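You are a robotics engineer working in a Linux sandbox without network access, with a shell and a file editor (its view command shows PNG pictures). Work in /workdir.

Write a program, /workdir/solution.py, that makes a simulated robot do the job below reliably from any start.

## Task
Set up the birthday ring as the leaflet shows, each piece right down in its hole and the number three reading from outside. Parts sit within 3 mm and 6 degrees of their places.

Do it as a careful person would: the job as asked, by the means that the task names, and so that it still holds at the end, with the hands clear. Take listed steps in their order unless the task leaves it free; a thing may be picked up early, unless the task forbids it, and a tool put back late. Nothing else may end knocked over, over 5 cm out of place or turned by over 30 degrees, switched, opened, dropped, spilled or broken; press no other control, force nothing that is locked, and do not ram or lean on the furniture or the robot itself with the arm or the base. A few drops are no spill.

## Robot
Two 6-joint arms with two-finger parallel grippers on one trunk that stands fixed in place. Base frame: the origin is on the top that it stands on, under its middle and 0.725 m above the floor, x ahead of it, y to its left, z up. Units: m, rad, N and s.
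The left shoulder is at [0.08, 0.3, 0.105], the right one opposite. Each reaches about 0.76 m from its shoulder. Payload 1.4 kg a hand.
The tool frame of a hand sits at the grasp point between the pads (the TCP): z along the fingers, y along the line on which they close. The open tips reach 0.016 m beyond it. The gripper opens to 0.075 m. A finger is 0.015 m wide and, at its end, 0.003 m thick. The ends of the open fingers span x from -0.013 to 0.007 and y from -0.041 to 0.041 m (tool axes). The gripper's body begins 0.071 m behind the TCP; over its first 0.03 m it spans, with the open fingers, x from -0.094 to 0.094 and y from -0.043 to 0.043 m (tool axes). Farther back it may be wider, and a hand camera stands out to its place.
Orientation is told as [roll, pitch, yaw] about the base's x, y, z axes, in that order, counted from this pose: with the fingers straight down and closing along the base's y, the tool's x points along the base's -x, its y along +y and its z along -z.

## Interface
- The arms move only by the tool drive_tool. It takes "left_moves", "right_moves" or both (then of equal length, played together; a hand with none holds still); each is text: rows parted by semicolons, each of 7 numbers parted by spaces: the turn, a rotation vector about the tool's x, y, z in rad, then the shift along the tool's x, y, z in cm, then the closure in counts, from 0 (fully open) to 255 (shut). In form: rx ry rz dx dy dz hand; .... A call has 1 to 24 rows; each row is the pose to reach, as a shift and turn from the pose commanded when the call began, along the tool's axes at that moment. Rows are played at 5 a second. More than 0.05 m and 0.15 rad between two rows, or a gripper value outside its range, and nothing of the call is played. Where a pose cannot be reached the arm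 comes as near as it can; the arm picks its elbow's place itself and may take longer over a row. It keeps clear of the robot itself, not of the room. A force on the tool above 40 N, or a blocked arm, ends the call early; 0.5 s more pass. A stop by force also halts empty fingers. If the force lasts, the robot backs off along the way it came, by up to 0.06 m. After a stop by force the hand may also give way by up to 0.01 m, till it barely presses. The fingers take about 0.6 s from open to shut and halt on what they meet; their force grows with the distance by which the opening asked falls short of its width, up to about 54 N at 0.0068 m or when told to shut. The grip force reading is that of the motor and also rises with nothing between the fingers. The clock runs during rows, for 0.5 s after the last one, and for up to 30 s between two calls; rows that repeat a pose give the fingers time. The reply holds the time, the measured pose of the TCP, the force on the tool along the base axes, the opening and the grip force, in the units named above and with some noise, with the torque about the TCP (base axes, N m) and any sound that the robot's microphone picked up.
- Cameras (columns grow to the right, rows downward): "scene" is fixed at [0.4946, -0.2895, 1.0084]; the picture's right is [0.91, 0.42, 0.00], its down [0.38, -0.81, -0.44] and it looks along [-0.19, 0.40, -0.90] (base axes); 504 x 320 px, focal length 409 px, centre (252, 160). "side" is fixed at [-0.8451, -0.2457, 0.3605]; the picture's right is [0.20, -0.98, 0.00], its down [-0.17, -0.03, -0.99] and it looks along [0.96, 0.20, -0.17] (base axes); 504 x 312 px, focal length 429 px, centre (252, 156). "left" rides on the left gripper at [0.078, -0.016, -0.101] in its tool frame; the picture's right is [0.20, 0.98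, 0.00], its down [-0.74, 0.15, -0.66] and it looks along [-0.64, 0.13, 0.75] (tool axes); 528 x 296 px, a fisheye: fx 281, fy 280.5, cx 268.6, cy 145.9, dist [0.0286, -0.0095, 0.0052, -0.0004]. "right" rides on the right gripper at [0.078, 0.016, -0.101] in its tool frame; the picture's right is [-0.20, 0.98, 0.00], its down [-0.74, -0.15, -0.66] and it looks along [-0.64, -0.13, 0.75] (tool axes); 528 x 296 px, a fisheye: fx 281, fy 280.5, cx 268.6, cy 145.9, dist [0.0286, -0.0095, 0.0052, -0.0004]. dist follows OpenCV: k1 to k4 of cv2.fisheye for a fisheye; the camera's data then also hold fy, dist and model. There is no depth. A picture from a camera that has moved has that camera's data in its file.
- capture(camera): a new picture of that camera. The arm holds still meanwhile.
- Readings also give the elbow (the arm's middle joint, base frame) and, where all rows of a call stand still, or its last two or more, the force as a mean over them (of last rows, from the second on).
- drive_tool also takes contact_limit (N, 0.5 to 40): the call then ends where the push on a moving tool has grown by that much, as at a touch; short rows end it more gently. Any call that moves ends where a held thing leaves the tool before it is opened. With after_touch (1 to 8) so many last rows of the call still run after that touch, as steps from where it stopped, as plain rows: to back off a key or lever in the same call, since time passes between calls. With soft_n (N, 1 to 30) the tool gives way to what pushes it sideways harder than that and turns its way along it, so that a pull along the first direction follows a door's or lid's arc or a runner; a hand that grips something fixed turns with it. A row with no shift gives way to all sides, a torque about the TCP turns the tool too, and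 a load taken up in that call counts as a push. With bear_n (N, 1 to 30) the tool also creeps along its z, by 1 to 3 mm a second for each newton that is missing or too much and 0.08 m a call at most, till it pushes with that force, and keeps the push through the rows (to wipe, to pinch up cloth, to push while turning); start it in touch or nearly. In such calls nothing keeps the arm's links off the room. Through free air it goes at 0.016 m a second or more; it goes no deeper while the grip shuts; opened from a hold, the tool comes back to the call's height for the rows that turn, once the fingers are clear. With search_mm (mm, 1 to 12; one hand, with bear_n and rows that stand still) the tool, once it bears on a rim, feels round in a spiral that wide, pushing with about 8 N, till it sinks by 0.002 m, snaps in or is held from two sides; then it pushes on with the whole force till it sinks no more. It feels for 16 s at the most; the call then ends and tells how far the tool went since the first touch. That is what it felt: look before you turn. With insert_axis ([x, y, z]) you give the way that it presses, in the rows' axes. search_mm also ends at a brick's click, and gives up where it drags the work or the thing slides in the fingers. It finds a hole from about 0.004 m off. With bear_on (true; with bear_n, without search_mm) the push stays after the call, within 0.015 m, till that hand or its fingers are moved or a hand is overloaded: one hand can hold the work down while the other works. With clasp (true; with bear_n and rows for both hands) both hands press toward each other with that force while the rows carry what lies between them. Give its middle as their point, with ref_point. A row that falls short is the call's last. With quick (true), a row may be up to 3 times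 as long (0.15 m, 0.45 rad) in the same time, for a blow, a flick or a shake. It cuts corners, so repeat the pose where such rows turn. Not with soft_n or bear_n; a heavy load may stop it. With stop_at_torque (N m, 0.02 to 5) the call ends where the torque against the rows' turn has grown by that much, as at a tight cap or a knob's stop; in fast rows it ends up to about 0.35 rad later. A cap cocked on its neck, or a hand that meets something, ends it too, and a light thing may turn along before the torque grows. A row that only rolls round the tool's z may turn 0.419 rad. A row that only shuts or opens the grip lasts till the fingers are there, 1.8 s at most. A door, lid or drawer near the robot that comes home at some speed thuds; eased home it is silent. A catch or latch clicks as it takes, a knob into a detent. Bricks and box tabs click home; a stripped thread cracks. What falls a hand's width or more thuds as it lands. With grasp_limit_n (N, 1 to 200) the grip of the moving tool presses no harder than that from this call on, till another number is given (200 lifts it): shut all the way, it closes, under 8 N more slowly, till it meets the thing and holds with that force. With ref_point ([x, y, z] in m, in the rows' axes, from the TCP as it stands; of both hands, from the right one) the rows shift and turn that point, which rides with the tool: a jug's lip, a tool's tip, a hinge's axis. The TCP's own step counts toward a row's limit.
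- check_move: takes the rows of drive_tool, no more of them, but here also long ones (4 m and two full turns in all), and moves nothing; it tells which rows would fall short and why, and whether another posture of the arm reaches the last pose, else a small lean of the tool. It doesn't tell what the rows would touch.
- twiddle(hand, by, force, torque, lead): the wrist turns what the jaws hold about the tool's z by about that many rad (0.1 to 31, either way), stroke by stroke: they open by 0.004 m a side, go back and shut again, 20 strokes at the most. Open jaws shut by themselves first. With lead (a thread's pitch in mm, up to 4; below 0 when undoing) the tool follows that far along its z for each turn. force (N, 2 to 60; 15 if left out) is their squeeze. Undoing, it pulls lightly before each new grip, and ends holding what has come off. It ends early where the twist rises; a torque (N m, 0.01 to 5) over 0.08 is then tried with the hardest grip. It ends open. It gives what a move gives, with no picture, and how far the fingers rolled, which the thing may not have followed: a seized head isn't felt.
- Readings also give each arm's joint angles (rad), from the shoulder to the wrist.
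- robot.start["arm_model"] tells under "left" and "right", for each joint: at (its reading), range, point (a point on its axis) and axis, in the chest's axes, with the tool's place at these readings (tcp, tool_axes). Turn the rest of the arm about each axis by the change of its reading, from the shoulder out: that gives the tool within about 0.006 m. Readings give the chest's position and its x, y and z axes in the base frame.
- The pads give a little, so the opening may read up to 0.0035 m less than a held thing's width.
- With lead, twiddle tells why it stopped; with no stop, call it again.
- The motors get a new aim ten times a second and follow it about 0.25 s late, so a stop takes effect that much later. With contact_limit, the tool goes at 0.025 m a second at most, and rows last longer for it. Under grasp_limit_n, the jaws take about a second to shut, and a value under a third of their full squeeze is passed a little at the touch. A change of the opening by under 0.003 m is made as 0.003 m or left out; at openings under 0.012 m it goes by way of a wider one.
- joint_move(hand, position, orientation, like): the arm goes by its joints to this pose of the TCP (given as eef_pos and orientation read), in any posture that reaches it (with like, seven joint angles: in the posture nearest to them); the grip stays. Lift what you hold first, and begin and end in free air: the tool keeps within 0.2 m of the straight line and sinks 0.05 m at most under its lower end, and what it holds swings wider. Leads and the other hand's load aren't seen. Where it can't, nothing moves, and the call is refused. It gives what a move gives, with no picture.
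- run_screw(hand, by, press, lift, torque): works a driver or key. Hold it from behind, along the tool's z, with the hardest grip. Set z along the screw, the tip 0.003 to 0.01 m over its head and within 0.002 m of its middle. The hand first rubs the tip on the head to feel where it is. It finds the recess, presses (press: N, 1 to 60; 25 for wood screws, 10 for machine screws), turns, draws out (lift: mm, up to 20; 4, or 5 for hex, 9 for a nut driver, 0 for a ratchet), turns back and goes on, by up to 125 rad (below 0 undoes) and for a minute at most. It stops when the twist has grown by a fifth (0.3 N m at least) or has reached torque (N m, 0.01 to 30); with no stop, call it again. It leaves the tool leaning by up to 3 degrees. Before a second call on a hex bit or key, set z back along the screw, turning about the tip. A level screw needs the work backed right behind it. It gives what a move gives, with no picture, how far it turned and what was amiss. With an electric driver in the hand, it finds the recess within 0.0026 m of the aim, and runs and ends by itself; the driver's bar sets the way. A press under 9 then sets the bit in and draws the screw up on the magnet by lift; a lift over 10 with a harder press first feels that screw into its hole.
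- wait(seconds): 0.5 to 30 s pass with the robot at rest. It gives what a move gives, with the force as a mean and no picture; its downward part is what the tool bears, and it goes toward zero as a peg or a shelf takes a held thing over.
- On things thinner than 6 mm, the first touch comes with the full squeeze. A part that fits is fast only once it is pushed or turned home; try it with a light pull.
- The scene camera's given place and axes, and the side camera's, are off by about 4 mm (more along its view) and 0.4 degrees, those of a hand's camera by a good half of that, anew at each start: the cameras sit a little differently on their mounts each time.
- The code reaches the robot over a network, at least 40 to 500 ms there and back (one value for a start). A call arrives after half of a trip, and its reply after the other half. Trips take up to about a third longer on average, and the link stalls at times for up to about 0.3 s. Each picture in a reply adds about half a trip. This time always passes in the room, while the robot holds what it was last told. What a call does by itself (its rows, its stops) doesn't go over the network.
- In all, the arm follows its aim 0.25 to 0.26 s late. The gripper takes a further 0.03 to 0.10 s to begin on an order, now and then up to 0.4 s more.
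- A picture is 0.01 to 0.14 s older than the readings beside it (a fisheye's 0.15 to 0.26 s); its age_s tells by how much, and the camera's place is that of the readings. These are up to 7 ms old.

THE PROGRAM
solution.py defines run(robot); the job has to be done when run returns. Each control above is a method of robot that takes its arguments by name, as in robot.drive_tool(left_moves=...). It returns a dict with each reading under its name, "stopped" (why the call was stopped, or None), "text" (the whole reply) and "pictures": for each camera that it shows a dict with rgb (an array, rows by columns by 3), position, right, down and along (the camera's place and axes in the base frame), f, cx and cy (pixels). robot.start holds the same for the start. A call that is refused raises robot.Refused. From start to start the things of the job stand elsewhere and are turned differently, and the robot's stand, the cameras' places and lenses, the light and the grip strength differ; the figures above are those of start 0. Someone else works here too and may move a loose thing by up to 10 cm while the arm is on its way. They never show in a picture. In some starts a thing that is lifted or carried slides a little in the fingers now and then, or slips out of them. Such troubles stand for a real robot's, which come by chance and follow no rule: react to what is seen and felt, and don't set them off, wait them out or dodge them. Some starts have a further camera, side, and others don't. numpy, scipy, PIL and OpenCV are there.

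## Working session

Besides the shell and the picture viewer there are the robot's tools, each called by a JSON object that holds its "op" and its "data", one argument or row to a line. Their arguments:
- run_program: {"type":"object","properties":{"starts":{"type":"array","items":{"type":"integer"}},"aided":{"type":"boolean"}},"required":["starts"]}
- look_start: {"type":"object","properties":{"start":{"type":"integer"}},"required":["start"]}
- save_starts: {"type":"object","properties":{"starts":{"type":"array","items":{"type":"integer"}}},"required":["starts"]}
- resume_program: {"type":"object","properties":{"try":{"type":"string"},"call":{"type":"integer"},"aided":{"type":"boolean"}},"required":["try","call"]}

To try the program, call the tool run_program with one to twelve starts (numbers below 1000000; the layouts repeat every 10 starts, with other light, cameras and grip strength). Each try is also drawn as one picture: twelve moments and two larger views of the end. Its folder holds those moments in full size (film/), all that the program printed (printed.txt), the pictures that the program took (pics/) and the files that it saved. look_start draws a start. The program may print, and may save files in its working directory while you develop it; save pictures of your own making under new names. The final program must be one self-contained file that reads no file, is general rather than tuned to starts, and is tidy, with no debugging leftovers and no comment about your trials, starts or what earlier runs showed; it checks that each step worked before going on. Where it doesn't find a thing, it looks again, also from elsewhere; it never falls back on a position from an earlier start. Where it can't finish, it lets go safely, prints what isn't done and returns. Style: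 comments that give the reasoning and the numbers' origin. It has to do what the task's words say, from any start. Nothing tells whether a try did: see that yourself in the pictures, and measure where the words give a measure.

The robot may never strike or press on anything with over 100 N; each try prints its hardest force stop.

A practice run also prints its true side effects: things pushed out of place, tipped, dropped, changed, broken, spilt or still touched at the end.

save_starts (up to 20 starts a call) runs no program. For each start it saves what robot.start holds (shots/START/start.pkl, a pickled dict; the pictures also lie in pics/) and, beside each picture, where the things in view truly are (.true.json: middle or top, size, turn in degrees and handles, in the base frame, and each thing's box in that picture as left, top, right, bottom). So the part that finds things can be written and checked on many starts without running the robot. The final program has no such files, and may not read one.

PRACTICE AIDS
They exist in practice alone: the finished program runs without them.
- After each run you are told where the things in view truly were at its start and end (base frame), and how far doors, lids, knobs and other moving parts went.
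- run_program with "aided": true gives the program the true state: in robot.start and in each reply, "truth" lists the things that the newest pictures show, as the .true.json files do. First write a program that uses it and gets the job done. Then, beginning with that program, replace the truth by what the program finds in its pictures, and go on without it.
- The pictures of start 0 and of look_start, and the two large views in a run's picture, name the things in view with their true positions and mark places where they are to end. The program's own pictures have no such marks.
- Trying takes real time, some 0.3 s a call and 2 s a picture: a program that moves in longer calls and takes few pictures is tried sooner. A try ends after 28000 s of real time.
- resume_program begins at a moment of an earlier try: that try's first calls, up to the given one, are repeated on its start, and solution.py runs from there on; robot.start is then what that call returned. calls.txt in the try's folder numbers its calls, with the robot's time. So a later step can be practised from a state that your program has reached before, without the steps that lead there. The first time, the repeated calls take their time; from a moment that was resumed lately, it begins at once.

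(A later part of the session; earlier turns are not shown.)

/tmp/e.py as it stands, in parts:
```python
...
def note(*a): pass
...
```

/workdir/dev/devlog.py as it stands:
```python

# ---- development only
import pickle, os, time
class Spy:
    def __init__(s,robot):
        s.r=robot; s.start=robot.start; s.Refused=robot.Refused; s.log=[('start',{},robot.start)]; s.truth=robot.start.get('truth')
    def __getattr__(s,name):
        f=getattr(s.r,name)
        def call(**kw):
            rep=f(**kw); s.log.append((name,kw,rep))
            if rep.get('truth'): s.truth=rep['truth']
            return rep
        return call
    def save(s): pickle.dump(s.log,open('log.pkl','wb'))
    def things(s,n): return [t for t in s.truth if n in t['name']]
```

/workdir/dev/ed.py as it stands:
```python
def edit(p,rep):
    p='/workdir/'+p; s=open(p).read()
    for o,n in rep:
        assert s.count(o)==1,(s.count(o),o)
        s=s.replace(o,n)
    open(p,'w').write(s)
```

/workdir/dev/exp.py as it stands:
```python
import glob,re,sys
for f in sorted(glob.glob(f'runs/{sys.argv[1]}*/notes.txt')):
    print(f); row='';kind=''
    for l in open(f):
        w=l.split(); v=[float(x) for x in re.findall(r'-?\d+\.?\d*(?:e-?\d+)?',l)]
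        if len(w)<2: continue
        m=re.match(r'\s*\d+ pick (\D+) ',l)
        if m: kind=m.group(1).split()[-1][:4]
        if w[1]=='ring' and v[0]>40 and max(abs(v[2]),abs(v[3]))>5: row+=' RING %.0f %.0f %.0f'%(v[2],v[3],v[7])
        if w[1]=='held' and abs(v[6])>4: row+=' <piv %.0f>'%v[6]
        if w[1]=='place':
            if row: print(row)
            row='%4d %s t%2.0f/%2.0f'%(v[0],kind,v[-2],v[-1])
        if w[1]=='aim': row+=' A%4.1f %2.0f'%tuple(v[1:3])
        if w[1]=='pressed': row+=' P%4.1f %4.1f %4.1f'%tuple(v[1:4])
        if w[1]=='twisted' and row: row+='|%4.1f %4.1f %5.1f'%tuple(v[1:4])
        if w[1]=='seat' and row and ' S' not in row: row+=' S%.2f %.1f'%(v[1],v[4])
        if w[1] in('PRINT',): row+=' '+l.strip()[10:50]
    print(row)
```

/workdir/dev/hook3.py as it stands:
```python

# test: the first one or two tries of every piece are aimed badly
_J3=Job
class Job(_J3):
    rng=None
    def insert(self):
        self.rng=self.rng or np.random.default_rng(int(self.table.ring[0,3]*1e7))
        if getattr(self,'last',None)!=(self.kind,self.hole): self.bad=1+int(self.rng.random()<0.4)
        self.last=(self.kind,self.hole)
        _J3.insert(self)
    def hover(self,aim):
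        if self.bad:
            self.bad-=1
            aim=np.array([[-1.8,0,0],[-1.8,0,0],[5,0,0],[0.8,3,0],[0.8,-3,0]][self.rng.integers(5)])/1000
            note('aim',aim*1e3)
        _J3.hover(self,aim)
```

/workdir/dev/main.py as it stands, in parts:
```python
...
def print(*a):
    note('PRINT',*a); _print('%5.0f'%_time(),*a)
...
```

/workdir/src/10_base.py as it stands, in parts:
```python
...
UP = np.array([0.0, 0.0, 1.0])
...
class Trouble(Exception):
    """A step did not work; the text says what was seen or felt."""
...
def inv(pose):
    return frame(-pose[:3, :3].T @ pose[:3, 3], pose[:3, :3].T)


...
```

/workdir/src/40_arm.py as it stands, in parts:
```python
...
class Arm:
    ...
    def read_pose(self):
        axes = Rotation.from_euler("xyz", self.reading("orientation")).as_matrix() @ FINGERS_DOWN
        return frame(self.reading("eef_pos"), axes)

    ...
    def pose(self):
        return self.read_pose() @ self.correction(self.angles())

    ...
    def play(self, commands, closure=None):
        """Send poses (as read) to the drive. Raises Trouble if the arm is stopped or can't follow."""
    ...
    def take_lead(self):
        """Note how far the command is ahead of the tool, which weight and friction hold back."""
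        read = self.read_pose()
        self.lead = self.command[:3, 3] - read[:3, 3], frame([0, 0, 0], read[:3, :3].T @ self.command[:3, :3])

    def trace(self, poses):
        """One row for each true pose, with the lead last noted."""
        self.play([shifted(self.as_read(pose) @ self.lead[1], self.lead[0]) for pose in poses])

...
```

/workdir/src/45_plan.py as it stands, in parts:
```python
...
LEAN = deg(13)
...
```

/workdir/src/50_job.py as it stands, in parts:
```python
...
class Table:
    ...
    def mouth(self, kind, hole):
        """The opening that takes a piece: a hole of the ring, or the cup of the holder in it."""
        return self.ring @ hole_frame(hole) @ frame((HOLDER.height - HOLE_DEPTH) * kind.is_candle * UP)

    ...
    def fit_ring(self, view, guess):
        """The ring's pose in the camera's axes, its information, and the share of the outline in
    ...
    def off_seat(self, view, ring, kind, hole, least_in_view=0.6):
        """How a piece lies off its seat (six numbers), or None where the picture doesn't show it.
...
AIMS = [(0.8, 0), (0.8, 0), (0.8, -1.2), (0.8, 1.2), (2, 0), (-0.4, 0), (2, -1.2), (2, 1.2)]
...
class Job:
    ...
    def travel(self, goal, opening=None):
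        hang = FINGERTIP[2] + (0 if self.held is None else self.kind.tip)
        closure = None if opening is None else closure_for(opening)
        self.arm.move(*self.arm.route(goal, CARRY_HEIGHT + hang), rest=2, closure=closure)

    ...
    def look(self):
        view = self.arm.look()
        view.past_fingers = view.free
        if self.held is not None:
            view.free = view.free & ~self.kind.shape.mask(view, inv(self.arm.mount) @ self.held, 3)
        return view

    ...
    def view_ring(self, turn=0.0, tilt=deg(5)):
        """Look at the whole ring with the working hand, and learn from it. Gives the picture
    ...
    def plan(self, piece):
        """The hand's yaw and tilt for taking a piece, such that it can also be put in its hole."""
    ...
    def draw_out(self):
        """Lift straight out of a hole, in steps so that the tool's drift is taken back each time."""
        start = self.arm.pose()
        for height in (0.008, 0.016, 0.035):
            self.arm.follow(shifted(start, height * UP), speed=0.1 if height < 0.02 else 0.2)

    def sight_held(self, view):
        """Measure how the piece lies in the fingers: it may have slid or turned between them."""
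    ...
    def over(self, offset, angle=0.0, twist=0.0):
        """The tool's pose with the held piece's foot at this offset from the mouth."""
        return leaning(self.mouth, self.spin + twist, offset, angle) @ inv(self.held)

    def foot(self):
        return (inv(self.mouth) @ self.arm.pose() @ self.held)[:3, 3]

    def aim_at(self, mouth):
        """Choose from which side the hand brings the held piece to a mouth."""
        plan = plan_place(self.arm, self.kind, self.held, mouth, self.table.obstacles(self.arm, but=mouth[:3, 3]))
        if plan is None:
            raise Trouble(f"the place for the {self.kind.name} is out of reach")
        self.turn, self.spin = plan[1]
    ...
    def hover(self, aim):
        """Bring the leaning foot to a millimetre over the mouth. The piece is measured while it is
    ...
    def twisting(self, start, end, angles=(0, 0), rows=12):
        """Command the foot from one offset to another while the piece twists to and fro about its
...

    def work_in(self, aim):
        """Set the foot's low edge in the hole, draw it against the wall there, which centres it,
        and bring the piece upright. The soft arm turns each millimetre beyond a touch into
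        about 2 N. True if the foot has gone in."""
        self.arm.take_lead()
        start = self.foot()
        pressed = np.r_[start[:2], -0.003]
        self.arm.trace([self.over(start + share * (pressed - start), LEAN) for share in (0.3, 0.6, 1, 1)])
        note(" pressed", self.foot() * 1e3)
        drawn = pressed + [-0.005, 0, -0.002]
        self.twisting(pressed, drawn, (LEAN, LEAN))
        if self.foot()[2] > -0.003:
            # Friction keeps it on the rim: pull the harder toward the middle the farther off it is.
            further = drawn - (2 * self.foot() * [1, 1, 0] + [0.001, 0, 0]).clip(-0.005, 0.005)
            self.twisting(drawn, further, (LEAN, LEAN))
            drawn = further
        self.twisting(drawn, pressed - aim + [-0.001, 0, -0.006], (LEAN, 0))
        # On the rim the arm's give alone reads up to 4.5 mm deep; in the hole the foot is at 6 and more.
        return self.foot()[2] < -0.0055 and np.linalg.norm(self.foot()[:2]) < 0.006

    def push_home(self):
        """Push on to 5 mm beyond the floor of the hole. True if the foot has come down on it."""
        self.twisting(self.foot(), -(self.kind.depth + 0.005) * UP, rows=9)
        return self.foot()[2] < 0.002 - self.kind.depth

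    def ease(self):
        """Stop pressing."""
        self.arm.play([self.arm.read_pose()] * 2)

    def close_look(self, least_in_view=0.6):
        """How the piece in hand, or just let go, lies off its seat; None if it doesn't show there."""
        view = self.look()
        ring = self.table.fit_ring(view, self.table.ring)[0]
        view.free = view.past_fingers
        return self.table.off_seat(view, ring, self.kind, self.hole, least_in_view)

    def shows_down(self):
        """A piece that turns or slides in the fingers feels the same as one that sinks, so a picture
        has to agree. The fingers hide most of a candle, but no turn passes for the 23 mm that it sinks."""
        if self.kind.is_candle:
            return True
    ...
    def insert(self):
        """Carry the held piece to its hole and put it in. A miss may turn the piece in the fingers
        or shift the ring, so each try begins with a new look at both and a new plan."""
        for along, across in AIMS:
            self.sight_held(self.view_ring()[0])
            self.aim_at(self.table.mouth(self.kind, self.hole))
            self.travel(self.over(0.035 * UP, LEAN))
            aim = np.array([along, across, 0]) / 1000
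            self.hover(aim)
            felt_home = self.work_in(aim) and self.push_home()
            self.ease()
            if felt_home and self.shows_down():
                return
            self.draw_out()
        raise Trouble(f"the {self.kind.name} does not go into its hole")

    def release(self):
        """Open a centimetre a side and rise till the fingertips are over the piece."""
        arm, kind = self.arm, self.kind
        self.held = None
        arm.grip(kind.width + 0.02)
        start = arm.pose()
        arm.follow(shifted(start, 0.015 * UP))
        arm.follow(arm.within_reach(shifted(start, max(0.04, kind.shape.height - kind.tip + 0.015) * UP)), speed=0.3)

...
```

```bash
cd /workdir && python3 dev/exp.py 023
```

```text
runs/023_start134/notes.txt
  59 hold t14/ 1 A 5.0  0 P 5.8 -0.8 -1.3| 5.3 -0.4  -1.5| 4.6  0.3  -1.7| 6.7 -0.3  -4.6
  91 hold t14/ 2 P 1.5  0.3 -1.5| 0.5  0.4  -2.2|-1.9  0.2  -5.3|-2.8  0.1  -9.4|-2.6  0.1 -15.9 S0.61 0.4
 150 hold t14/26 A 0.8 -3 P 2.5 -4.0  0.3| 6.1 -3.8   0.4| 5.9 -2.0   0.9| 6.0 -4.0  -2.0 <piv 13>
 184 hold t27/14 P 0.2  0.3 -1.4|-0.8 -0.5  -4.7|-1.5 -0.3  -8.6|-2.2  0.4 -14.7 S0.63 0.3
 241 hold t14/27 A 5.0  0 P 4.0 -0.4 -1.1| 2.2 -0.6  -4.5| 2.3  0.0  -9.7| 1.7 -0.1 -15.7 S0.76 0.2
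 300 tree t14/ 1 A-1.8  0 P 0.1 -0.5 -1.7| 0.1 -0.0  -3.3|-1.4  0.2 -10.0|-0.3 -0.5 -13.7 S0.96 0.7
 358 toad t14/27 A 0.8  3 P 3.6  2.6  1.2|11.0  1.8   1.4|11.1  1.0   1.9|16.1  1.7  -3.4 <piv 23>
 394 toad t36/24 P-0.0 -0.1 -1.2|-4.2  1.7  -4.5|-5.3  1.7  -8.0|-8.6  0.7 -12.3 S0.71 3.6
 452 thre t14/ 1 A 0.8 -3 P 0.3 -2.6 -0.1|-0.4 -1.4  -1.0|-1.6  0.1  -4.1|-0.8  0.1  -9.9|-1.0  1.2 -15.3 S0.90 -0.3|-0.1  0.2 -16.5
 558 cand t14/ 1 A 5.0  0 P 7.7  0.7 -1.4| 7.3  0.9  -2.0| 5.4  0.7  -2.2| 5.8  0.9  -5.7|-25.8  0.9 -23.7 S0.58 7.6 Trouble: the red candle is not in its ho Trouble: no red candle is to be seen Trouble: no red candle is to be seen Trouble: no red candle is to be seen Trouble: no red candle is to be seen Trouble: no red candle is to be seen Giving up: 6 attempts have failed Not done (hole 0 is the front one): red 
runs/023_start60/notes.txt
  54 hold t15/ 2 A 0.8  3 P 2.0  3.6  0.4| 1.9  2.1  -0.2| 1.5  1.3  -0.1| 2.3  1.8  -4.1
  88 hold t16/29 A 5.0  0 P 3.6  1.5 -0.9| 2.7 -0.3  -4.4| 2.5  1.2  -8.3| 1.9  1.0 -15.4 S0.63 -0.4
 153 hold t14/27 A 0.8  3 P 0.1  3.5  0.8| 2.1  3.4   0.3| 1.6 -0.3  -3.3| 0.1  2.6 -10.4|-0.3  1.7 -14.9 S0.64 -0.1
 216 hold t14/27 A-1.8  0 P-1.1  1.4  0.7|-0.4  1.3   0.8| 0.9  0.1  -2.5| 0.3  1.3  -9.4|-0.2  1.1 -14.7 S0.79 0.7
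 282 tree t13/26 A 5.0  0 P 4.3  0.7  0.1| 4.6  0.3  -0.0| 4.4 -0.3   0.1| 4.9  0.9  -0.6
 317 tree t13/26 A 0.8  3 P 2.0  1.5  0.6| 1.0  0.7  -3.4| 0.4  0.9  -9.0|-0.4  0.8 -13.3 S0.95 0.7
 377 toad t12/26 A-1.8  0 P-2.5  0.4  1.1|-1.8 -0.9   0.8|-0.8  0.0   0.8| 1.1 -0.6  -8.6| 0.9 -1.2 -14.5 S0.97 0.4
 445 thre t14/27 A 0.8  3 P-0.0  2.4  0.1|-0.7  2.4  -0.1| 0.5  1.9  -0.6|-0.0  2.1  -4.1
 488 thre t12/ 1 A 5.0  0 P 6.2  1.4 -0.1| 5.7  0.4  -0.7| 4.6 -0.4  -0.7| 7.2  1.7  -4.7
 532 thre t13/26 P 1.3 -2.3 -0.2| 0.1 -2.3  -0.3| 0.2 -1.8  -0.1| 1.4 -1.6  -4.3
 575 thre t13/ 1 P 0.1 -0.5 -2.2|-0.8 -0.4  -4.1|-0.4 -0.2 -10.8|-0.7 -0.1 -14.8 S0.98 0.2
 652 cand t15/28 A 5.0  0 P 5.5 -0.3 -0.3| 5.5  0.6  -1.0| 4.2 -0.5  -0.7| 3.5  1.8  -9.5| 1.3  1.5 -24.9 S0.92 -0.9 <piv -7>
 716 cand t12/25 A 5.0  0 P 6.1  0.3  1.2| 7.9 -0.6   1.1| 8.4  0.1   1.2| 9.3 -0.9  -0.3
 758 cand t12/25 A-1.8  0 P-1.6 -0.0 -2.9|-2.3 -0.6  -5.4|-0.2 -0.3  -9.3|-2.1 -0.4 -22.8 S0.95 0.3
 823 cand t13/ 0 A-1.8  0 P-0.7 -1.1 -2.1|-3.0 -0.8  -4.2|-1.4 -0.3  -9.3|-1.3 -0.6 -24.7 S0.98 0.6 The birthday ring is set up.
runs/023_start62/notes.txt
  66 hold t15/ 2 A 0.8  3 P 1.8  3.3  0.3| 1.6  2.9  -0.2|-2.4 -0.7  -4.0|-2.7  1.5  -9.6|-2.4  0.8 -15.5 S0.56 -0.6
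 130 hold t15/28 A 0.8  3 P 1.9  2.5  1.0| 3.5  3.9   0.7| 2.7  1.4   1.5| 3.4  2.6  -0.8 <piv 5>
 171 hold t20/ 7 P 1.9  0.2 -0.8|-0.7 -0.1  -2.7|-1.1 -1.1  -3.1|-1.3  0.8  -8.4|-1.5  0.3 -15.7 S0.62 -0.1
 234 hold t15/28 A-1.8  0 P-1.0  0.8 -0.0| 0.5  1.6   0.1| 1.8 -0.5   0.2| 4.5  1.5  -6.8| 2.8 -0.2 -11.8 Trouble: the hand's camera does not find Trouble: the hand's camera does not find Trouble: the hand's camera does not find Trouble: the hand's camera does not find Trouble: the hand's camera does not find Trouble: the hand's camera does not find Giving up: 6 attempts have failed
 310 hold t15/ 2 Not done (hole 0 is the front one): cand
runs/023_start64/notes.txt
  55 hold t14/ 1 A 5.0  0 P 5.4  0.1 -0.3| 5.2 -0.1  -1.1| 4.2  0.5  -1.1|-9.2 -1.1  -5.9 <piv 38>
  89 hold t51/38 Trouble: the arm can't get there
 105 hold t52/39 Trouble: the arm can't get there
 121 hold t52/39 Trouble: the arm can't get there
 137 hold t52/39 Trouble: the arm can't get there
 154 hold t52/40 Trouble: the arm can't get there
 170 hold t53/40 Trouble: the arm can't get there Giving up: 6 attempts have failed
 183 hold t53/40 Not done (hole 0 is the front one): cand
runs/023_start65/notes.txt
  61 hold t15/28 A 5.0  0 P 3.8 -0.6 -1.3| 3.5  0.5  -1.9| 1.1 -0.9  -3.4| 1.9 -0.1  -9.3| 1.0 -0.1 -15.6 S0.63 -0.0
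 125 hold t15/28 A 0.8 -3 P 1.5 -3.3  0.4| 4.5 -1.8  -0.1| 4.7 -0.2   0.6| 4.6 -2.1  -1.5 <piv 10>
 157 hold t24/11 P 1.7  0.4 -1.6|-0.5  0.6  -4.3|-1.4  1.2 -12.6|-1.3  0.3 -15.7 S0.72 0.6
 224 hold t14/27 A-1.8  0 P 0.6  0.6  0.8| 1.6  0.5   0.7| 1.6  0.4   1.0| 2.0  0.2  -7.4| 0.0  0.5 -14.7 S0.73 1.1
 286 tree t13/26 A 0.8  3 P 0.4  2.2  0.9| 2.4  1.2   0.0|-0.3 -1.0  -3.0|-0.1  0.1  -9.6|-0.9 -1.2 -13.9 S0.96 0.7
 347 toad t13/26 A 5.0  0 P 3.7  0.5 -1.2| 2.5 -0.0  -4.9| 2.0 -0.1  -9.7| 0.8 -0.6 -14.6 S0.91 0.3
 408 thre t15/ 2 A 5.0  0 P 4.9  1.1 -0.2| 2.9  0.6  -1.5|-0.9  0.1  -2.5|-0.0  0.9 -10.3|-2.1  0.7 -14.5 S1.00 0.5
 481 cand t14/27 A 5.0  0 P 5.7 -1.0 -0.7| 5.4 -1.2  -1.7| 4.3  0.4  -1.7| 4.5 -1.3  -3.2
 516 cand t13/26 P 0.8 -0.9 -2.9| 0.2 -0.2  -4.2| 2.3 -0.5  -9.7| 0.4 -1.2 -25.4 S0.90 -0.7
 580 cand t25/12 A 5.0  0 P 5.5 -0.0  1.6| 0.3  0.1  -3.3| 2.8  0.6  -9.8| 1.4  1.3 -23.3 S0.94 1.9
 640 cand t19/32 A-1.8  0 P-1.6 -1.0  0.4|-0.8 -0.5  -3.2| 0.4 -1.1 -10.0|-0.2 -1.0 -24.8 S0.99 0.2 The birthday ring is set up.
runs/023_start66/notes.txt
  60 hold t15/ 2 A 5.0  0 P 5.3  0.1 -0.9| 4.7 -0.2  -1.2|-0.7  0.3  -3.3| 0.2 -0.3 -10.6| 0.8 -0.6 -15.2 S0.69 -0.0
 117 hold t15/28 A 0.8  3 P 3.3  4.7  0.2| 7.3  3.3  -0.4| 7.3  1.5   0.4| 6.6  2.7  -1.9 <piv 14>
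 150 hold t29/16 A 0.8 -3 P 2.7 -3.6 -0.5| 1.1 -3.2  -1.4|-0.7 -0.8  -4.9|-1.0 -2.5  -9.0|-1.2 -0.4 -15.6 S0.73 -0.4
 206 hold t14/ 1 A 0.8 -3 P 2.4 -3.9 -0.1| 2.3 -3.8  -0.3| 1.4 -0.0  -1.4|-1.2 -1.0  -9.5|-0.6  1.0 -15.6 S0.79 0.3
 265 tree t13/26 A-1.8  0 P 1.4  1.5  1.5| 4.0  1.4   1.1| 4.0  0.0   1.9| 7.5  0.2  -5.6 RING 37 -35 11 <piv -21>
 297 tree t 8/ 5 P 0.0  0.3 -2.3| 0.1  2.2  -4.0|-1.0  2.5  -8.2|-0.6  2.8 -14.3 S0.87 1.3
 353 toad t12/ 1 A-1.8  0 P-0.6 -0.0 -3.1|-1.9 -0.0  -3.6|-2.7 -0.9 -10.3|-2.1 -0.5 -15.1 S0.87 0.1
 419 thre t14/27 A 5.0  0 P 2.8 -0.2 -2.9| 1.7 -0.1  -4.3| 2.0  1.3  -8.9| 0.3  1.0 -16.8 S0.90 -0.1
 486 cand t20/ 7 A-1.8  0 P-2.0 -1.1 -1.9|-2.9  0.2  -6.4|-2.5  0.4 -10.2|-1.1 -0.6 -25.7 S0.91 -1.0
 543 cand t15/ 2 A 0.8  3 P 2.9  2.3 -0.4| 1.3  1.9  -1.0|-1.5 -0.8  -2.3|-0.2  0.1 -10.7|-0.1 -2.1 -25.5 S0.93 -1.5
 607 cand t14/28 A 0.8 -3 P 0.9 -1.6  0.8| 3.0 -1.4  -0.1|-1.1  2.5  -1.2| 1.7  0.9  -9.1|-0.1  1.5 -24.9 S1.00 -1.2 The birthday ring is set up.
```

```bash
cd /workdir && ls runs | sed 's/_start.*//' | sort | uniq -c | tr '\n' ' '; echo; for r in 016 017 018 019 020 022; do python3 dev/exp.py $r; done > /tmp/all.txt; grep -c ' P' /tmp/all.txt; python3 - <<'E'
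import re,numpy as np
rows=[]
for l in open('/tmp/all.txt'):
    if l.startswith('runs'): run=l.strip()[5:-10]; continue
    m=re.search(r' P(.*?)( S| <| T| R|$)',l)
    if not m: continue
    st=[[float(x) for x in re.findall(r'-?\d+\.\d',p)] for p in m.group(1).split('|')]
    # leaning states
    n=2 if st[1][2]<=-3.0 else 3
    if len(st)<=n: print('odd',run,l); continue
    lean=st[n-1]; up=st[n]
    rows.append((run,l.strip(),st[0],lean,up,' S' in l))
z=np.array([r[3][2] for r in rows]); pz=np.array([r[2][2] for r in rows]); ok=np.array([r[5] for r in rows])
print(len(rows))
for a,b in zip([-9,-4,-3,-2.5,-2,-1.5,-1,0],[-4,-3,-2.5,-2,-1.5,-1,0,3]): k=(z>a)&(z<=b); print(a,b,k.sum(),ok[k].sum())
print('P')
for a,b in zip([-9,-2,-1,-.5,0,.5],[-2,-1,-.5,0,.5,3]): k=(pz>a)&(pz<=b); print(a,b,k.sum(),ok[k].sum(),(z[k]<-2.3).sum())
for r in rows:
    if r[3][2]>-2.3 or not r[5]: print(r[0],r[1][:150])
E
```

```text
      1 002       1 003       3 004       1 005       1 006       1 007       4 008       2 009       2 010       2 011       4 012       4 013       8 014      11 015       4 016       4 017      10 018       6 019      12 020      12 021       1 022       6 023 
274
odd 018_start44  567 cand t 0/-0 P 3.1  1.4 -0.6| 4.4  0.2  -1.2| 3.9 -0.4  -3.8 Trouble: the arm was stopped: stopped in

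273
-9 -4 154 154
-4 -3 81 78
-3 -2.5 8 8
-2.5 -2 2 2
-2 -1.5 4 4
-1.5 -1 8 8
-1 0 7 7
0 3 5 4
P
-9 -2 140 139 139
-2 -1 67 66 61
-1 -0.5 27 26 24
-0.5 0 21 20 14
0 0.5 13 13 7
0.5 3 5 5 3
017_start32 114 hold t 0/-0 P 2.1 -0.2 -1.7| 1.2 -0.1  -1.9|10.1 -0.1  -0.1 P 1.5 -0.4 -2.4| 0.9 -0.5  -1.8| 6.9 -1.4  -4.7| 6.3 -1.9 -13.7 S0.75 -0.3
017_start33 103 hold t 0/-0 P 3.5  0.2 -0.4| 1.1 -1.4  -2.1| 9.7 -0.6  -1.1 P 1.5 -0.2 -1.7| 1.7 -1.3  -2.4| 3.8 -1.2  -6.2| 3.8 -1.7 -14.5 S0.75 0.3
018_start40 220 tree t 0/ 0 P 1.2 -0.3 -0.9| 0.2 -1.3  -1.4|-0.2 -0.2  -1.0 P 0.6  0.9 -2.9| 1.2  0.2  -4.2| 0.4  1.1 -10.0|-0.2  0.5 -14.5 S0.94 0.5
018_start44 490 cand t 0/-0 P 2.4  0.4 -0.7| 2.4  1.3  -0.9| 2.1  0.4  -1.3 P 1.7 -1.5 -2.7|-1.0 -0.3  -3.6| 1.8 -0.2  -8.3| 0.2 -1.2 -24.3 S0.97 -0.0
018_start46 457 cand t 0/-0 P 2.6  0.7  0.4| 4.1  1.4  -0.2| 5.5  0.7  -1.7 P 4.2  1.4  0.2| 4.8  0.9   0.1| 4.3 -0.3  -1.3 P 2.5  2.8 -1.0| 1.1  1.9  -3.9| 2.4  
018_start47 564 cand t 0/-0 P 2.9  0.4 -0.4| 2.7  0.3  -0.9| 3.2  1.1  -1.4 P 1.2 -0.5 -3.0|-0.5 -0.4  -5.1| 2.0  0.1  -9.7| 0.0  0.3 -24.5 S1.00 -0.0 The birthda
018_start48 254 tree t 0/ 0 P 1.9  1.1  0.1| 1.9  0.0  -0.2| 2.2  0.1  -0.6 P 0.3  0.3 -2.3| 0.7 -0.4  -3.3| 0.5  0.1  -8.8|-0.6 -0.9 -13.5 S0.94 0.5
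019_start44 531 cand t 0/180 A 1.9  0 P 2.7  2.0 -0.6|-2.7  0.3  -3.5|-0.5  0.5  -8.2|-0.8 -0.6 -25.0 A 2.1  1 P 3.9  0.3 -1.0| 2.9 -0.7  -1.7|-2.2  0.3  -6.0|-0.
019_start44 793 cand t 0/ 0 P-0.5  0.2 -3.0|-1.0  1.6  -3.9| 1.1  0.7  -8.8|-0.6  0.6 -24.3 P 1.2 -0.5 -4.2|-0.9 -0.5  -5.7| 1.6  0.5  -9.1|-1.1  0.6 -24.4 P 2.3 
019_start44 1247 cand t-0/-180 P 1.4  0.8 -1.1|-2.5  0.8  -3.8|-0.7 -0.4 -10.3|-0.9  0.3 -25.3 P 1.8  0.1 -1.3|-2.5 -0.5  -4.6|-0.8 -0.9  -9.7|-1.4  0.1 -25.0 P 2
019_start44 1455 cand t 0/ 0 A 3.0 -0 P 5.0 -0.9 -0.3| 5.4 -0.9  -0.4| 5.3  0.4  -0.3| 5.5 -0.8  -1.7 A 3.0  1 P 4.9  0.6  0.2| 4.5  1.8  -0.1| 3.7 -0.1  -0.0| 4.
019_start46 164 hold t 0/-0 P 2.3  0.6 -2.2| 1.9  0.8  -2.8|-0.5 -0.6  -1.9| 0.3 -0.2  -9.2|-0.8  0.5 -15.7 S0.62 -1.1
019_start48 537 cand t 0/-0 A 2.9 -1 P 4.1 -0.0  0.0| 3.2  0.0  -0.6| 2.9 -0.1  -0.9| 3.1  0.4  -1.9 S0.68 0.6 A 3.2 -0 P 3.6 -0.4  0.1| 3.0  0.5  -0.9| 3.0 -1.1 
019_start54 595 thre t69/174 A 1.9 -0 P 1.4  0.9  0.8| 0.1  0.8   0.1|-0.3  1.0  -0.1| 0.4  2.4  -1.5 S0.62 13.8 A 0.3 -0 <piv -8> P 1.0 -0.3 -0.0| 0.5 -0.8  -0.0
020_start60 370 thre t-94/ 1 P 0.8 -1.7 -0.4| 0.3 -1.6  -0.6| 0.3 -1.3  -0.6| 0.7 -1.7  -3.4 P 3.5  1.3 -2.5| 1.9  1.0  -3.7| 2.8  2.1 -10.1| 1.5  1.9 -16.3 S1.00
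020_start62 65 hold t 0/-0 P 1.6 -0.9 -0.3| 1.3 -0.9  -1.7| 0.3 -0.5  -1.1| 0.5 -1.3  -8.1|-0.0 -1.1 -14.6 S0.57 -0.5
020_start62 193 hold t 0/-0 P 3.1 -0.3 -1.2| 1.6  0.1  -2.0| 0.7 -0.1  -0.7| 1.0  1.1  -7.3| 1.1 -0.1 -14.5 S0.64 -0.1
020_start63 190 hold t 0/-0 P 1.9  0.2 -1.6| 1.5 -0.2  -2.5| 0.4 -0.6  -1.3| 0.6 -0.5  -8.3|-0.1  0.1 -15.5 S0.72 -0.6
020_start66 109 hold t 0/ 0 P 2.1  0.6 -1.0| 2.3 -0.7  -2.5| 0.7  1.1  -1.1| 0.9  0.2  -6.8| 0.6 -0.1 -13.9 S0.78 0.5
020_start67 55 hold t 0/-0 P 2.4  1.0  0.3| 4.3  0.5  -0.0| 3.8 -0.3   0.3| 5.3  0.4  -6.7| 3.4 -0.4 -11.7 <piv 10> P 2.9  0.4  0.4| 3.3  0.8  -1.3| 0.6 -0.1  -0.
020_start68 57 hold t 0/ 0 P 4.2  2.2  0.1| 5.5  3.0  -0.2| 5.2  0.5   0.3| 2.3  1.2  -7.6| 0.2  0.1 -13.6 S0.65 -0.0 rouble: the candle holder is no longer w
020_start68 128 hold t 0/-0 P 2.3  0.9  0.2| 3.5  0.6   0.2| 3.3  0.1   0.7| 3.6  1.8  -2.3 <piv 9> P 1.8  0.7 -2.0| 2.1  1.8  -3.7| 1.8  1.6  -8.4| 1.2  0.0 -14.
020_start68 278 tree t 0/ 0 P 1.3  1.7 -1.2| 2.1  0.9  -2.0|-0.3  0.6  -1.0|-0.5  0.7  -7.4|-1.3  0.1 -12.5 S0.93 0.8
020_start69 165 hold t 0/-0 P 1.6 -0.3 -1.7| 1.6  0.8  -2.2| 0.8 -0.4  -1.6| 0.7  0.6  -8.5| 0.3  1.0 -15.8 S0.75 0.6
020_start74 223 tree t-0/180 P 1.5  1.3  0.7| 1.5  0.4   0.3| 1.5  0.8   0.2| 0.4  1.0  -9.4| 1.7  0.2 -13.1 S0.98 0.3
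020_start84 298 toad t 0/-0 P 0.6 -0.2 -0.7| 0.6 -0.1  -2.1| 0.6 -0.4  -1.9| 0.6 -0.3  -7.6|-0.1 -0.6 -15.0 S0.98 0.1
022_start134 178 hold t 0/ 0 P 4.5 -0.6 -0.0| 5.7 -0.6  -0.1| 5.6 -0.3   0.4| 7.9 -0.5  -7.2 <piv 17> P 1.9 -0.3 -2.8| 1.1  0.4  -2.2 Trouble: the arm can't get th
```

```bash
cd /workdir && cp -r src src_023 && python3 - <<'E'
import sys; sys.path.insert(0,'dev')
from ed import edit
s=open('src/50_job.py').read()
a=s.index('    def work_in(self, aim):'); b=s.index('    def release(self):')
new='''    def work_in(self, aim):
        """Set the foot's low edge in the hole, draw it against the wall there, which centres it,
        bring the piece upright and push it home. The soft arm turns each millimetre beyond a touch
        into about 2 N. True if the piece has gone in."""
        self.arm.take_lead()
        start = self.foot()
        pressed = np.r_[start[:2], -0.003]
        self.arm.trace([self.over(start + share * (pressed - start), LEAN) for share in (0.3, 0.6, 1, 1)])
        note(" pressed", self.foot() * 1e3)
        drawn = pressed + [-0.005, 0, -0.002]
        self.twisting(pressed, drawn, (LEAN, LEAN))
        if self.foot()[2] > -0.003:
            # Friction keeps it on the rim: pull the harder toward the middle the farther off it is.
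            further = drawn - (2 * self.foot() * [1, 1, 0] + [0.001, 0, 0]).clip(-0.005, 0.005)
            self.twisting(drawn, further, (LEAN, LEAN))
            drawn = further
        # Brought upright on the rim, it would turn in the fingers or wedge. With its low edge on the
        # rim it reads 0 mm deep or less; lying on the rim's other side, off the middle, up to 2.
        if not (self.is_deep(0.003) or self.is_deep(0.0008, aside=0.003)):
            return False
        self.twisting(drawn, pressed - aim + [-0.001, 0, -0.006], (LEAN, 0))
        # Upright on the rim, the arm's give alone reads up to 4.5 mm deep; in the hole it is 6 and more.
        if self.is_deep(0.0055):
            self.push_home()
            if self.is_down():
                return True
        self.loosen()
        return False

    def push_home(self):
        """Push on to 5 mm beyond the floor of the hole, and stop pressing."""
        self.twisting(self.foot(), -(self.kind.depth + 0.005) * UP, rows=9)
        self.ease()

    def ease(self):
        self.arm.play([self.arm.read_pose()] * 2)

    def loosen(self):
        """A foot that reads off the middle while the hole has it has cocked the piece by that much,
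        so it binds and would lift the ring. Lean the hand back by that angle."""
        self.ease()
        self.arm.take_lead()
        foot = self.foot()
        cocked = np.clip(np.arctan2(foot[0], self.kind.tip), -LEAN / 2, LEAN)
        self.twisting(foot, foot + 0.004 * UP, (0, cocked))

    def close_look(self, least_in_view=0.6):
        """How the piece in hand, or just let go, lies off its seat; None if it doesn't show there."""
        view = self.look()
        ring = self.table.fit_ring(view, self.table.ring)[0]
        view.free = view.past_fingers
        return self.table.off_seat(view, ring, self.kind, self.hole, least_in_view)

    def is_down(self):
        """Is the piece over half way down, so that it can't fall out when let go? One that turns in
        the fingers feels much like one that sinks, so a picture has to agree. The fingers hide most
        of a candle, but a turn that passed for its 12 mm would also take the foot far off the middle."""
        if self.kind.is_candle:
            return self.is_deep(self.kind.depth / 2)
        off = self.close_look(least_in_view=0.2)
        return self.is_deep(self.kind.depth / 2, aside=np.inf) and off is not None and off[2] < self.kind.depth / 2

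    def insert(self):
        """Carry the held piece to its hole and put it in. A miss may turn the piece in the fingers
        or shift the ring, so each try begins with a new look at both and a new plan."""
        for along, across in AIMS:
            self.sight_held(self.view_ring()[0])
            self.aim_at(self.table.mouth(self.kind, self.hole))
            self.travel(self.over(0.035 * UP, LEAN))
            aim = np.array([along, across, 0]) / 1000
            self.hover(aim)
            if self.work_in(aim):
                return
            self.draw_out()
        raise Trouble(f"the {self.kind.name} does not go into its hole")

'''
s=s[:a]+new+s[b:]
open('src/50_job.py','w').write(s)
edit('src/50_job.py',[('''        return (inv(self.mouth) @ self.arm.pose() @ self.held)[:3, 3]
''','''        return (inv(self.mouth) @ self.arm.pose() @ self.held)[:3, 3]

    def is_deep(self, depth, aside=0.006):
        """Do the readings put the foot that far below the mouth, and no farther off its middle?"""
        foot = self.foot()
        return foot[2] < -depth and np.linalg.norm(foot[:2]) < aside
'''),('''        self.push_home()
        self.ease()
        self.table.done.append((kind, self.hole))''','''        self.push_home()
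        self.table.done.append((kind, self.hole))''')])
E
grep -n "ease()" src/50_job.py; cat dev/build.sh; sed -n 255,292p src/50_job.py
```

```text
524:        self.ease()
532:        self.ease()
611:        self.release()
627:            self.release()
644:        self.ease()
691:        self.ease()
692:        self.release()
cd /workdir; cat src/*.py dev/devlog.py dev/main.py "$@" > solution.py; python3 -c "import solution" && python3 -m pyflakes solution.py 2>/dev/null | grep -v "imported but unused" | head
                self.park(arm)
            view = self.scene()
            fit = table.find_ring(view, [0.3, 0], 0.6)
            if fit:
                # That camera judges distance poorly; the table's level gives it better.
                middle = view.on_level(view.pixel(apply(fit[0], RING_TOP * UP)), RING_TOP)
                table.ring = upright(middle * [1, 1, 0], bearing((view.pose @ fit[0])[:, 0]))
                if table.leaflet is None:
                    table.leaflet = find_leaflet(view, table.ring)
                self.placing += 1
                return
        raise Trouble("the ring is not to be seen")

    def view_ring(self, turn=0.0, tilt=deg(5)):
        """Look at the whole ring with the working hand, and learn from it. Gives the picture
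        and the ring's pose in its camera's axes."""
        table = self.table
        for aside in deg([0, 40, -40]):
            if self.go_look(table.ring[:3, 3], turn=turn + aside, tilt=tilt):
                view = self.look()
                fit = table.find_ring(view, table.ring[:3, 3], 0.13)
                if fit:
                    moved = gap(table.ring, view.pose @ fit[0])
                    note("ring", round(fit[2], 2), moved[:3] * 1e3, np.degrees(moved[3:]))
                    # A calibrated arm sees it within 4 mm of where it was, any arm within 35.
                    limit = 0.004 if self.arm.is_calibrated() else 0.035
                    self.placing += np.linalg.norm(moved[:2]) > limit or abs(moved[5]) > limit / RING_OUTER
                    table.ring = self.arm.learn(view, fit[0], fit[1], self.placing)
                    return view, fit[0]
            self.ring_from_afar()
        raise Trouble("the hand's camera does not find the ring")

    def places_to_search(self, kind):
        """(place, the hand's turn): where the piece was last seen, what looks like it from afar,
        these again from other sides, and then all round the ring."""
        table = self.table
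        places = sorted((pose[:3, 3] for other, pose in table.loose if other is kind), key=self.arm.distance)
        yield from product(places, [0.0])
```

```bash
cd /workdir && python3 - <<'E'
import sys; sys.path.insert(0,'dev')
from ed import edit
edit('src/50_job.py',[('''            if self.work_in(aim):
                return
            self.draw_out()''','''            if self.work_in(aim):
                return
            self.ease()
            self.draw_out()''')])
E
cat > dev/hook4.py <<'E'

# test: the first tries are aimed with the low edge on the rim, and the gate is bypassed
_J4=Job
class Job(_J4):
    rng=None; bad=0; bypass=False
    def insert(self):
        self.rng=self.rng or np.random.default_rng(int(self.table.ring[0,3]*1e7))
        if getattr(self,'last',None)!=(self.kind,self.hole): self.bad=2
        self.last=(self.kind,self.hole)
        _J4.insert(self)
    def hover(self,aim):
        self.bypass=bool(self.bad)
        if self.bad:
            self.bad-=1
            aim=np.array([[-2.2,0,0],[-2.8,0,0],[-2.2,1.5,0]][self.rng.integers(3)])/1000
            note('aim',aim*1e3)
        _J4.hover(self,aim)
    def is_deep(self,depth,aside=0.006):
        if self.bypass and depth==0.0008: return True
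        return _J4.is_deep(self,depth,aside)
E
sh dev/build.sh dev/hook3.py; cat dev/devlog.py | head -60
```

```text
# ---- development only
import pickle, os, time
class Spy:
    def __init__(s,robot):
        s.r=robot; s.start=robot.start; s.Refused=robot.Refused; s.log=[('start',{},robot.start)]; s.truth=robot.start.get('truth')
    def __getattr__(s,name):
        f=getattr(s.r,name)
        def call(**kw):
            rep=f(**kw); s.log.append((name,kw,rep))
            if rep.get('truth'): s.truth=rep['truth']
            return rep
        return call
    def save(s): pickle.dump(s.log,open('log.pkl','wb'))
    def things(s,n): return [t for t in s.truth if n in t['name']]
```

{"op": "run_program", "data": {
  "starts": [134,64,62,66,60,67]
}}

```text
start 134: the program ran to its end; ended at 880 s after 536 calls; force stops 0; side effects: none; picture: runs/024_start134/film.png
truly, at the start (base frame, m): birthday ring middle [0.276, -0.212, 0.01], turned -90.0 degrees; candle holder middle [0.23, 0.15, 0.02], turned 1.0 degrees; red birthday candle middle [0.313, 0.044, 0.051], turned 1.0 degrees; candle holder middle [0.232, 0.096, 0.02], turned 1.0 degrees; yellow birthday candle middle [0.31, 0.152, 0.051], turned 1.0 degrees; candle holder middle [0.233, 0.042, 0.02], turned 1.0 degrees; blue birthday candle middle [0.311, 0.098, 0.051], turned 1.0 degrees; wooden number three middle [0.289, -0.443, 0.043], turned -87.0 degrees; wooden fir tree middle [0.286, -0.387, 0.04], turned -87.0 degrees; wooden toadstool middle [0.292, -0.495, 0.037], turned -87.0 degrees; figure tray middle [0.289, -0.441, 0.009], turned -87.0 degrees; birthday ring leaflet middle [0.607, -0.171, 0.133], turned -91.0 degrees; candle tray middle [0.272, 0.097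, 0.009], turned -89.0 degrees
truly, at the end (base frame, m): birthday ring middle [0.275, -0.212, 0.01], turned -90.0 degrees; candle holder middle [0.232, -0.138, 0.02], turned -31.0 degrees; red birthday candle middle [0.233, -0.286, 0.056], turned -95.0 degrees; candle holder middle [0.36, -0.211, 0.02], turned -57.0 degrees; yellow birthday candle middle [0.36, -0.211, 0.056], turned -59.0 degrees; candle holder middle [0.233, -0.286, 0.02], turned -4.0 degrees; blue birthday candle middle [0.232, -0.138, 0.056], turned -8.0 degrees; wooden number three middle [0.191, -0.214, 0.043], turned -90.0 degrees; wooden fir tree middle [0.318, -0.285, 0.04], turned -11.0 degrees; wooden toadstool middle [0.317, -0.138, 0.037], turned -15.0 degrees; figure tray middle [0.292, -0.442, 0.009], turned -87.0 degrees; candle tray middle [0.272, 0.101, 0.009], turned -88.0 degrees; birthday ring leaflet middle [0.607, -0.171, 0.133], turned -91.0 degrees
   40 Trouble: the candle holder is no longer where it was
  880 The birthday ring is set up.

start 64: the program ran to its end; ended at 777 s after 455 calls; force stops 0; side effects: none; picture: runs/024_start64/film.png
truly, at the start (base frame, m): birthday ring middle [0.276, -0.212, 0.01], turned -90.0 degrees; candle holder middle [0.23, 0.15, 0.02], turned 1.0 degrees; red birthday candle middle [0.313, 0.044, 0.051], turned 1.0 degrees; candle holder middle [0.232, 0.096, 0.02], turned 1.0 degrees; yellow birthday candle middle [0.31, 0.152, 0.051], turned 1.0 degrees; candle holder middle [0.233, 0.042, 0.02], turned 1.0 degrees; blue birthday candle middle [0.311, 0.098, 0.051], turned 1.0 degrees; wooden number three middle [0.289, -0.443, 0.043], turned -87.0 degrees; wooden fir tree middle [0.286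, -0.387, 0.04], turned -87.0 degrees; wooden toadstool middle [0.292, -0.495, 0.037], turned -87.0 degrees; figure tray middle [0.289, -0.441, 0.009], turned -87.0 degrees; birthday ring leaflet middle [0.607, -0.171, 0.133], turned -91.0 degrees; candle tray middle [0.272, 0.097, 0.009], turned -89.0 degrees
truly, at the end (base frame, m): birthday ring middle [0.273, -0.212, 0.01], turned -91.0 degrees; candle holder middle [0.232, -0.137, 0.02], turned 56.0 degrees; red birthday candle middle [0.23, -0.284, 0.056], turned -95.0 degrees; candle holder middle [0.359, -0.213, 0.02], turned -52.0 degrees; yellow birthday candle middle [0.358, -0.213, 0.056], turned -54.0 degrees; candle holder middle [0.23, -0.285, 0.02], turned -77.0 degrees; blue birthday candle middle [0.231, -0.137, 0.056], turned -7.0 degrees; wooden number three middle [0.188, -0.212, 0.043], turned -91.0 degrees; wooden fir tree middle [0.315, -0.286, 0.04], turned -6.0 degrees; wooden toadstool middle [0.317, -0.139, 0.037], turned -18.0 degrees; figure tray middle [0.293, -0.442, 0.009], turned -87.0 degrees; candle tray middle [0.274, 0.103, 0.009], turned -88.0 degrees; birthday ring leaflet middle [0.607, -0.171, 0.133], turned -91.0 degrees
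truly, parts that move: brown carton left bottom flap turns from 90 (shut) to 0 (open) degrees: 0 at the start, 0 to 0 on the way, 0 at the end; brown carton front bottom flap turns from 90 (shut) to 0 (open) degrees: 0 at the start, 0 to 0 on the way, 0 at the end; brown carton back wall turns from 90 (shut) to 0 (open) degrees: 178 at the start, 178 to 178 on the way, 178 at the end; brown carton back bottom flap turns from 90 (shut) to 0 (open) degrees: 0 at the start, 0 to 0 on the way, 0 at the end
  199 Trouble: the grip on the candle holder reads 0.0000 m
  777 The birthday ring is set up.

start 62: the program ran to its end; ended at 934 s after 550 calls; force stops 0; side effects: none; picture: runs/024_start62/film.png
truly, at the start (base frame, m): birthday ring middle [0.257, 0.083, 0.01], turned -135.0 degrees; candle holder middle [0.461, 0.359, 0.02], turned -31.0 degrees; red birthday candle middle [0.474, 0.225, 0.051], turned -31.0 degrees; candle holder middle [0.433, 0.313, 0.02], turned -31.0 degrees; yellow birthday candle middle [0.529, 0.318, 0.051], turned -31.0 degrees; candle holder middle [0.405, 0.266, 0.02], turned -31.0 degrees; blue birthday candle middle [0.502, 0.272, 0.051], turned -31.0 degrees; wooden number three middle [0.108, -0.087, 0.043], turned -134.0 degrees; wooden fir tree middle [0.147, -0.047, 0.04], turned -134.0 degrees; wooden toadstool middle [0.071, -0.125, 0.037], turned -134.0 degrees; candle tray middle [0.467, 0.292, 0.009], turned -121.0 degrees; figure tray middle [0.109, -0.086, 0.009], turned -134.0 degrees; birthday ring leaflet middle [0.57, -0.084, 0.133], turned -130.0 degrees
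truly, at the end (base frame, m): birthday ring middle [0.26, 0.083, 0.01], turned -136.0 degrees; candle holder middle [0.284, 0.165, 0.02], turned -55.0 degrees; red birthday candle middle [0.178, 0.063, 0.056], turned -138.0 degrees; candle holder middle [0.32, 0.022, 0.02], turned -85.0 degrees; yellow birthday candle middle [0.32, 0.022, 0.056], turned -84.0 degrees; candle holder middle [0.178, 0.063, 0.02], turned -109.0 degrees; blue birthday candle middle [0.284, 0.165, 0.056], turned -55.0 degrees; wooden number three middle [0.2, 0.143, 0.043], turned -136.0 degrees; wooden fir tree middle [0.237, 0.002, 0.04], turned -80.0 degrees; wooden toadstool middle [0.343, 0.104, 0.037], turned -71.0 degrees; figure tray middle [0.11, -0.088, 0.009], turned -133.0 degrees; candle tray middle [0.471, 0.293, 0.009], turned -120.0 degrees; birthday ring leaflet middle [0.57, -0.084, 0.133], turned -130.0 degrees
  934 The birthday ring is set up.

start 66: the program ran to its end; ended at 754 s after 499 calls; force stops 0; side effects: none; picture: runs/024_start66/film.png
truly, at the start (base frame, m): birthday ring middle [0.293, 0.098, 0.01], turned -140.0 degrees; candle holder middle [0.464, 0.347, 0.02], turned -36.0 degrees; red birthday candle middle [0.466, 0.212, 0.051], turned -36.0 degrees; candle holder middle [0.432, 0.303, 0.02], turned -36.0 degrees; yellow birthday candle middle [0.529, 0.3, 0.051], turned -36.0 degrees; candle holder middle [0.401, 0.259, 0.02], turned -36.0 degrees; blue birthday candle middle [0.498, 0.256, 0.051], turned -36.0 degrees; wooden number three middle [0.099, -0.089, 0.043], turned -138.0 degrees; wooden fir tree middle [0.14, -0.051, 0.04], turned -138.0 degrees; wooden toadstool middle [0.06, -0.124, 0.037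], turned -138.0 degrees; candle tray middle [0.465, 0.279, 0.009], turned -126.0 degrees; figure tray middle [0.1, -0.087, 0.009], turned -138.0 degrees; birthday ring leaflet middle [0.563, -0.09, 0.133], turned -131.0 degrees
truly, at the end (base frame, m): birthday ring middle [0.294, 0.097, 0.01], turned -140.0 degrees; candle holder middle [0.324, 0.177, 0.02], turned -37.0 degrees; red birthday candle middle [0.211, 0.083, 0.056], turned -135.0 degrees; candle holder middle [0.349, 0.032, 0.02], turned -107.0 degrees; yellow birthday candle middle [0.349, 0.032, 0.056], turned -89.0 degrees; candle holder middle [0.211, 0.082, 0.02], turned -129.0 degrees; blue birthday candle middle [0.324, 0.177, 0.056], turned -56.0 degrees; wooden number three middle [0.238, 0.161, 0.043], turned -142.0 degrees; wooden fir tree middle [0.265, 0.017, 0.04], turned -71.0 degrees; wooden toadstool middle [0.378, 0.112, 0.037], turned -57.0 degrees; figure tray middle [0.101, -0.089, 0.009], turned -138.0 degrees; candle tray middle [0.468, 0.281, 0.009], turned -125.0 degrees; birthday ring leaflet middle [0.563, -0.09, 0.133], turned -131.0 degrees
  175 Trouble: the candle holder is no longer where it was
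  754 The birthday ring is set up.

start 60: the program ran to its end; ended at 789 s after 461 calls; force stops 0; side effects: none; picture: runs/024_start60/film.png
truly, at the start (base frame, m): birthday ring middle [0.311, 0.101, 0.01], turned -128.0 degrees; candle holder middle [0.48, 0.353, 0.02], turned -45.0 degrees; red birthday candle middle [0.46, 0.22, 0.051], turned -45.0 degrees; candle holder middle [0.442, 0.315, 0.02], turned -45.0 degrees; yellow birthday candle middle [0.537, 0.296, 0.051], turned -45.0 degrees; candle holder middle [0.404, 0.276, 0.02], turned -45.0 degrees; blue birthday candle middle [0.499, 0.258, 0.051], turned -45.0 degrees; wooden number three middle [0.103, -0.084, 0.043], turned -136.0 degrees; wooden fir tree middle [0.143, -0.044, 0.04], turned -136.0 degrees; wooden toadstool middle [0.066, -0.12, 0.037], turned -136.0 degrees; candle tray middle [0.47, 0.286, 0.009], turned -135.0 degrees; birthday ring leaflet middle [0.505, -0.162, 0.133], turned -133.0 degrees; figure tray middle [0.104, -0.082, 0.009], turned -136.0 degrees
truly, at the end (base frame, m): birthday ring middle [0.31, 0.104, 0.01], turned -127.0 degrees; candle holder middle [0.321, 0.189, 0.02], turned -63.0 degrees; red birthday candle middle [0.232, 0.072, 0.056], turned -134.0 degrees; candle holder middle [0.378, 0.053, 0.02], turned -90.0 degrees; yellow birthday candle middle [0.378, 0.053, 0.056], turned -91.0 degrees; candle holder middle [0.232, 0.072, 0.02], turned -96.0 degrees; blue birthday candle middle [0.322, 0.189, 0.056], turned -62.0 degrees; wooden number three middle [0.242, 0.155, 0.043], turned -128.0 degrees; wooden fir tree middle [0.299, 0.02, 0.04], turned -59.0 degrees; wooden toadstool middle [0.389, 0.137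, 0.037], turned -62.0 degrees; birthday ring leaflet middle [0.505, -0.162, 0.133], turned -133.0 degrees; candle tray middle [0.474, 0.287, 0.009], turned -135.0 degrees; figure tray middle [0.103, -0.084, 0.009], turned -135.0 degrees
  789 The birthday ring is set up.

start 67: the program ran to its end; ended at 786 s after 458 calls; force stops 0; side effects: none; picture: runs/024_start67/film.png
truly, at the start (base frame, m): birthday ring middle [0.332, 0.14, 0.01], turned -140.0 degrees; candle holder middle [0.523, 0.4, 0.02], turned -47.0 degrees; red birthday candle middle [0.498, 0.268, 0.051], turned -47.0 degrees; candle holder middle [0.483, 0.363, 0.02], turned -47.0 degrees; yellow birthday candle middle [0.577, 0.341, 0.051], turned -47.0 degrees; candle holder middle [0.444, 0.326, 0.02], turned -47.0 degrees; blue birthday candle middle [0.538, 0.304, 0.051], turned -47.0 degrees; wooden number three middle [0.122, -0.074, 0.043], turned -144.0 degrees; wooden fir tree middle [0.167, -0.041, 0.04], turned -144.0 degrees; wooden toadstool middle [0.08, -0.104, 0.037], turned -144.0 degrees; birthday ring leaflet middle [0.508, -0.179, 0.133], turned -137.0 degrees; candle tray middle [0.511, 0.334, 0.009], turned -137.0 degrees; figure tray middle [0.124, -0.073, 0.009], turned -144.0 degrees
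truly, at the end (base frame, m): birthday ring middle [0.332, 0.139, 0.01], turned -140.0 degrees; candle holder middle [0.362, 0.218, 0.02], turned -64.0 degrees; red birthday candle middle [0.249, 0.125, 0.056], turned -124.0 degrees; candle holder middle [0.387, 0.073, 0.02], turned -78.0 degrees; yellow birthday candle middle [0.387, 0.072, 0.056], turned -108.0 degrees; candle holder middle [0.249, 0.124, 0.02], turned -92.0 degrees; blue birthday candle middle [0.362, 0.218, 0.056], turned -64.0 degrees; wooden number three middle [0.277, 0.203, 0.043], turned -142.0 degrees; wooden fir tree middle [0.303, 0.059, 0.04], turned -55.0 degrees; wooden toadstool middle [0.416, 0.153, 0.037], turned -70.0 degrees; birthday ring leaflet middle [0.508, -0.179, 0.133], turned -137.0 degrees; candle tray middle [0.514, 0.334, 0.009], turned -137.0 degrees; figure tray middle [0.124, -0.074, 0.009], turned -144.0 degrees
  786 The birthday ring is set up.
```

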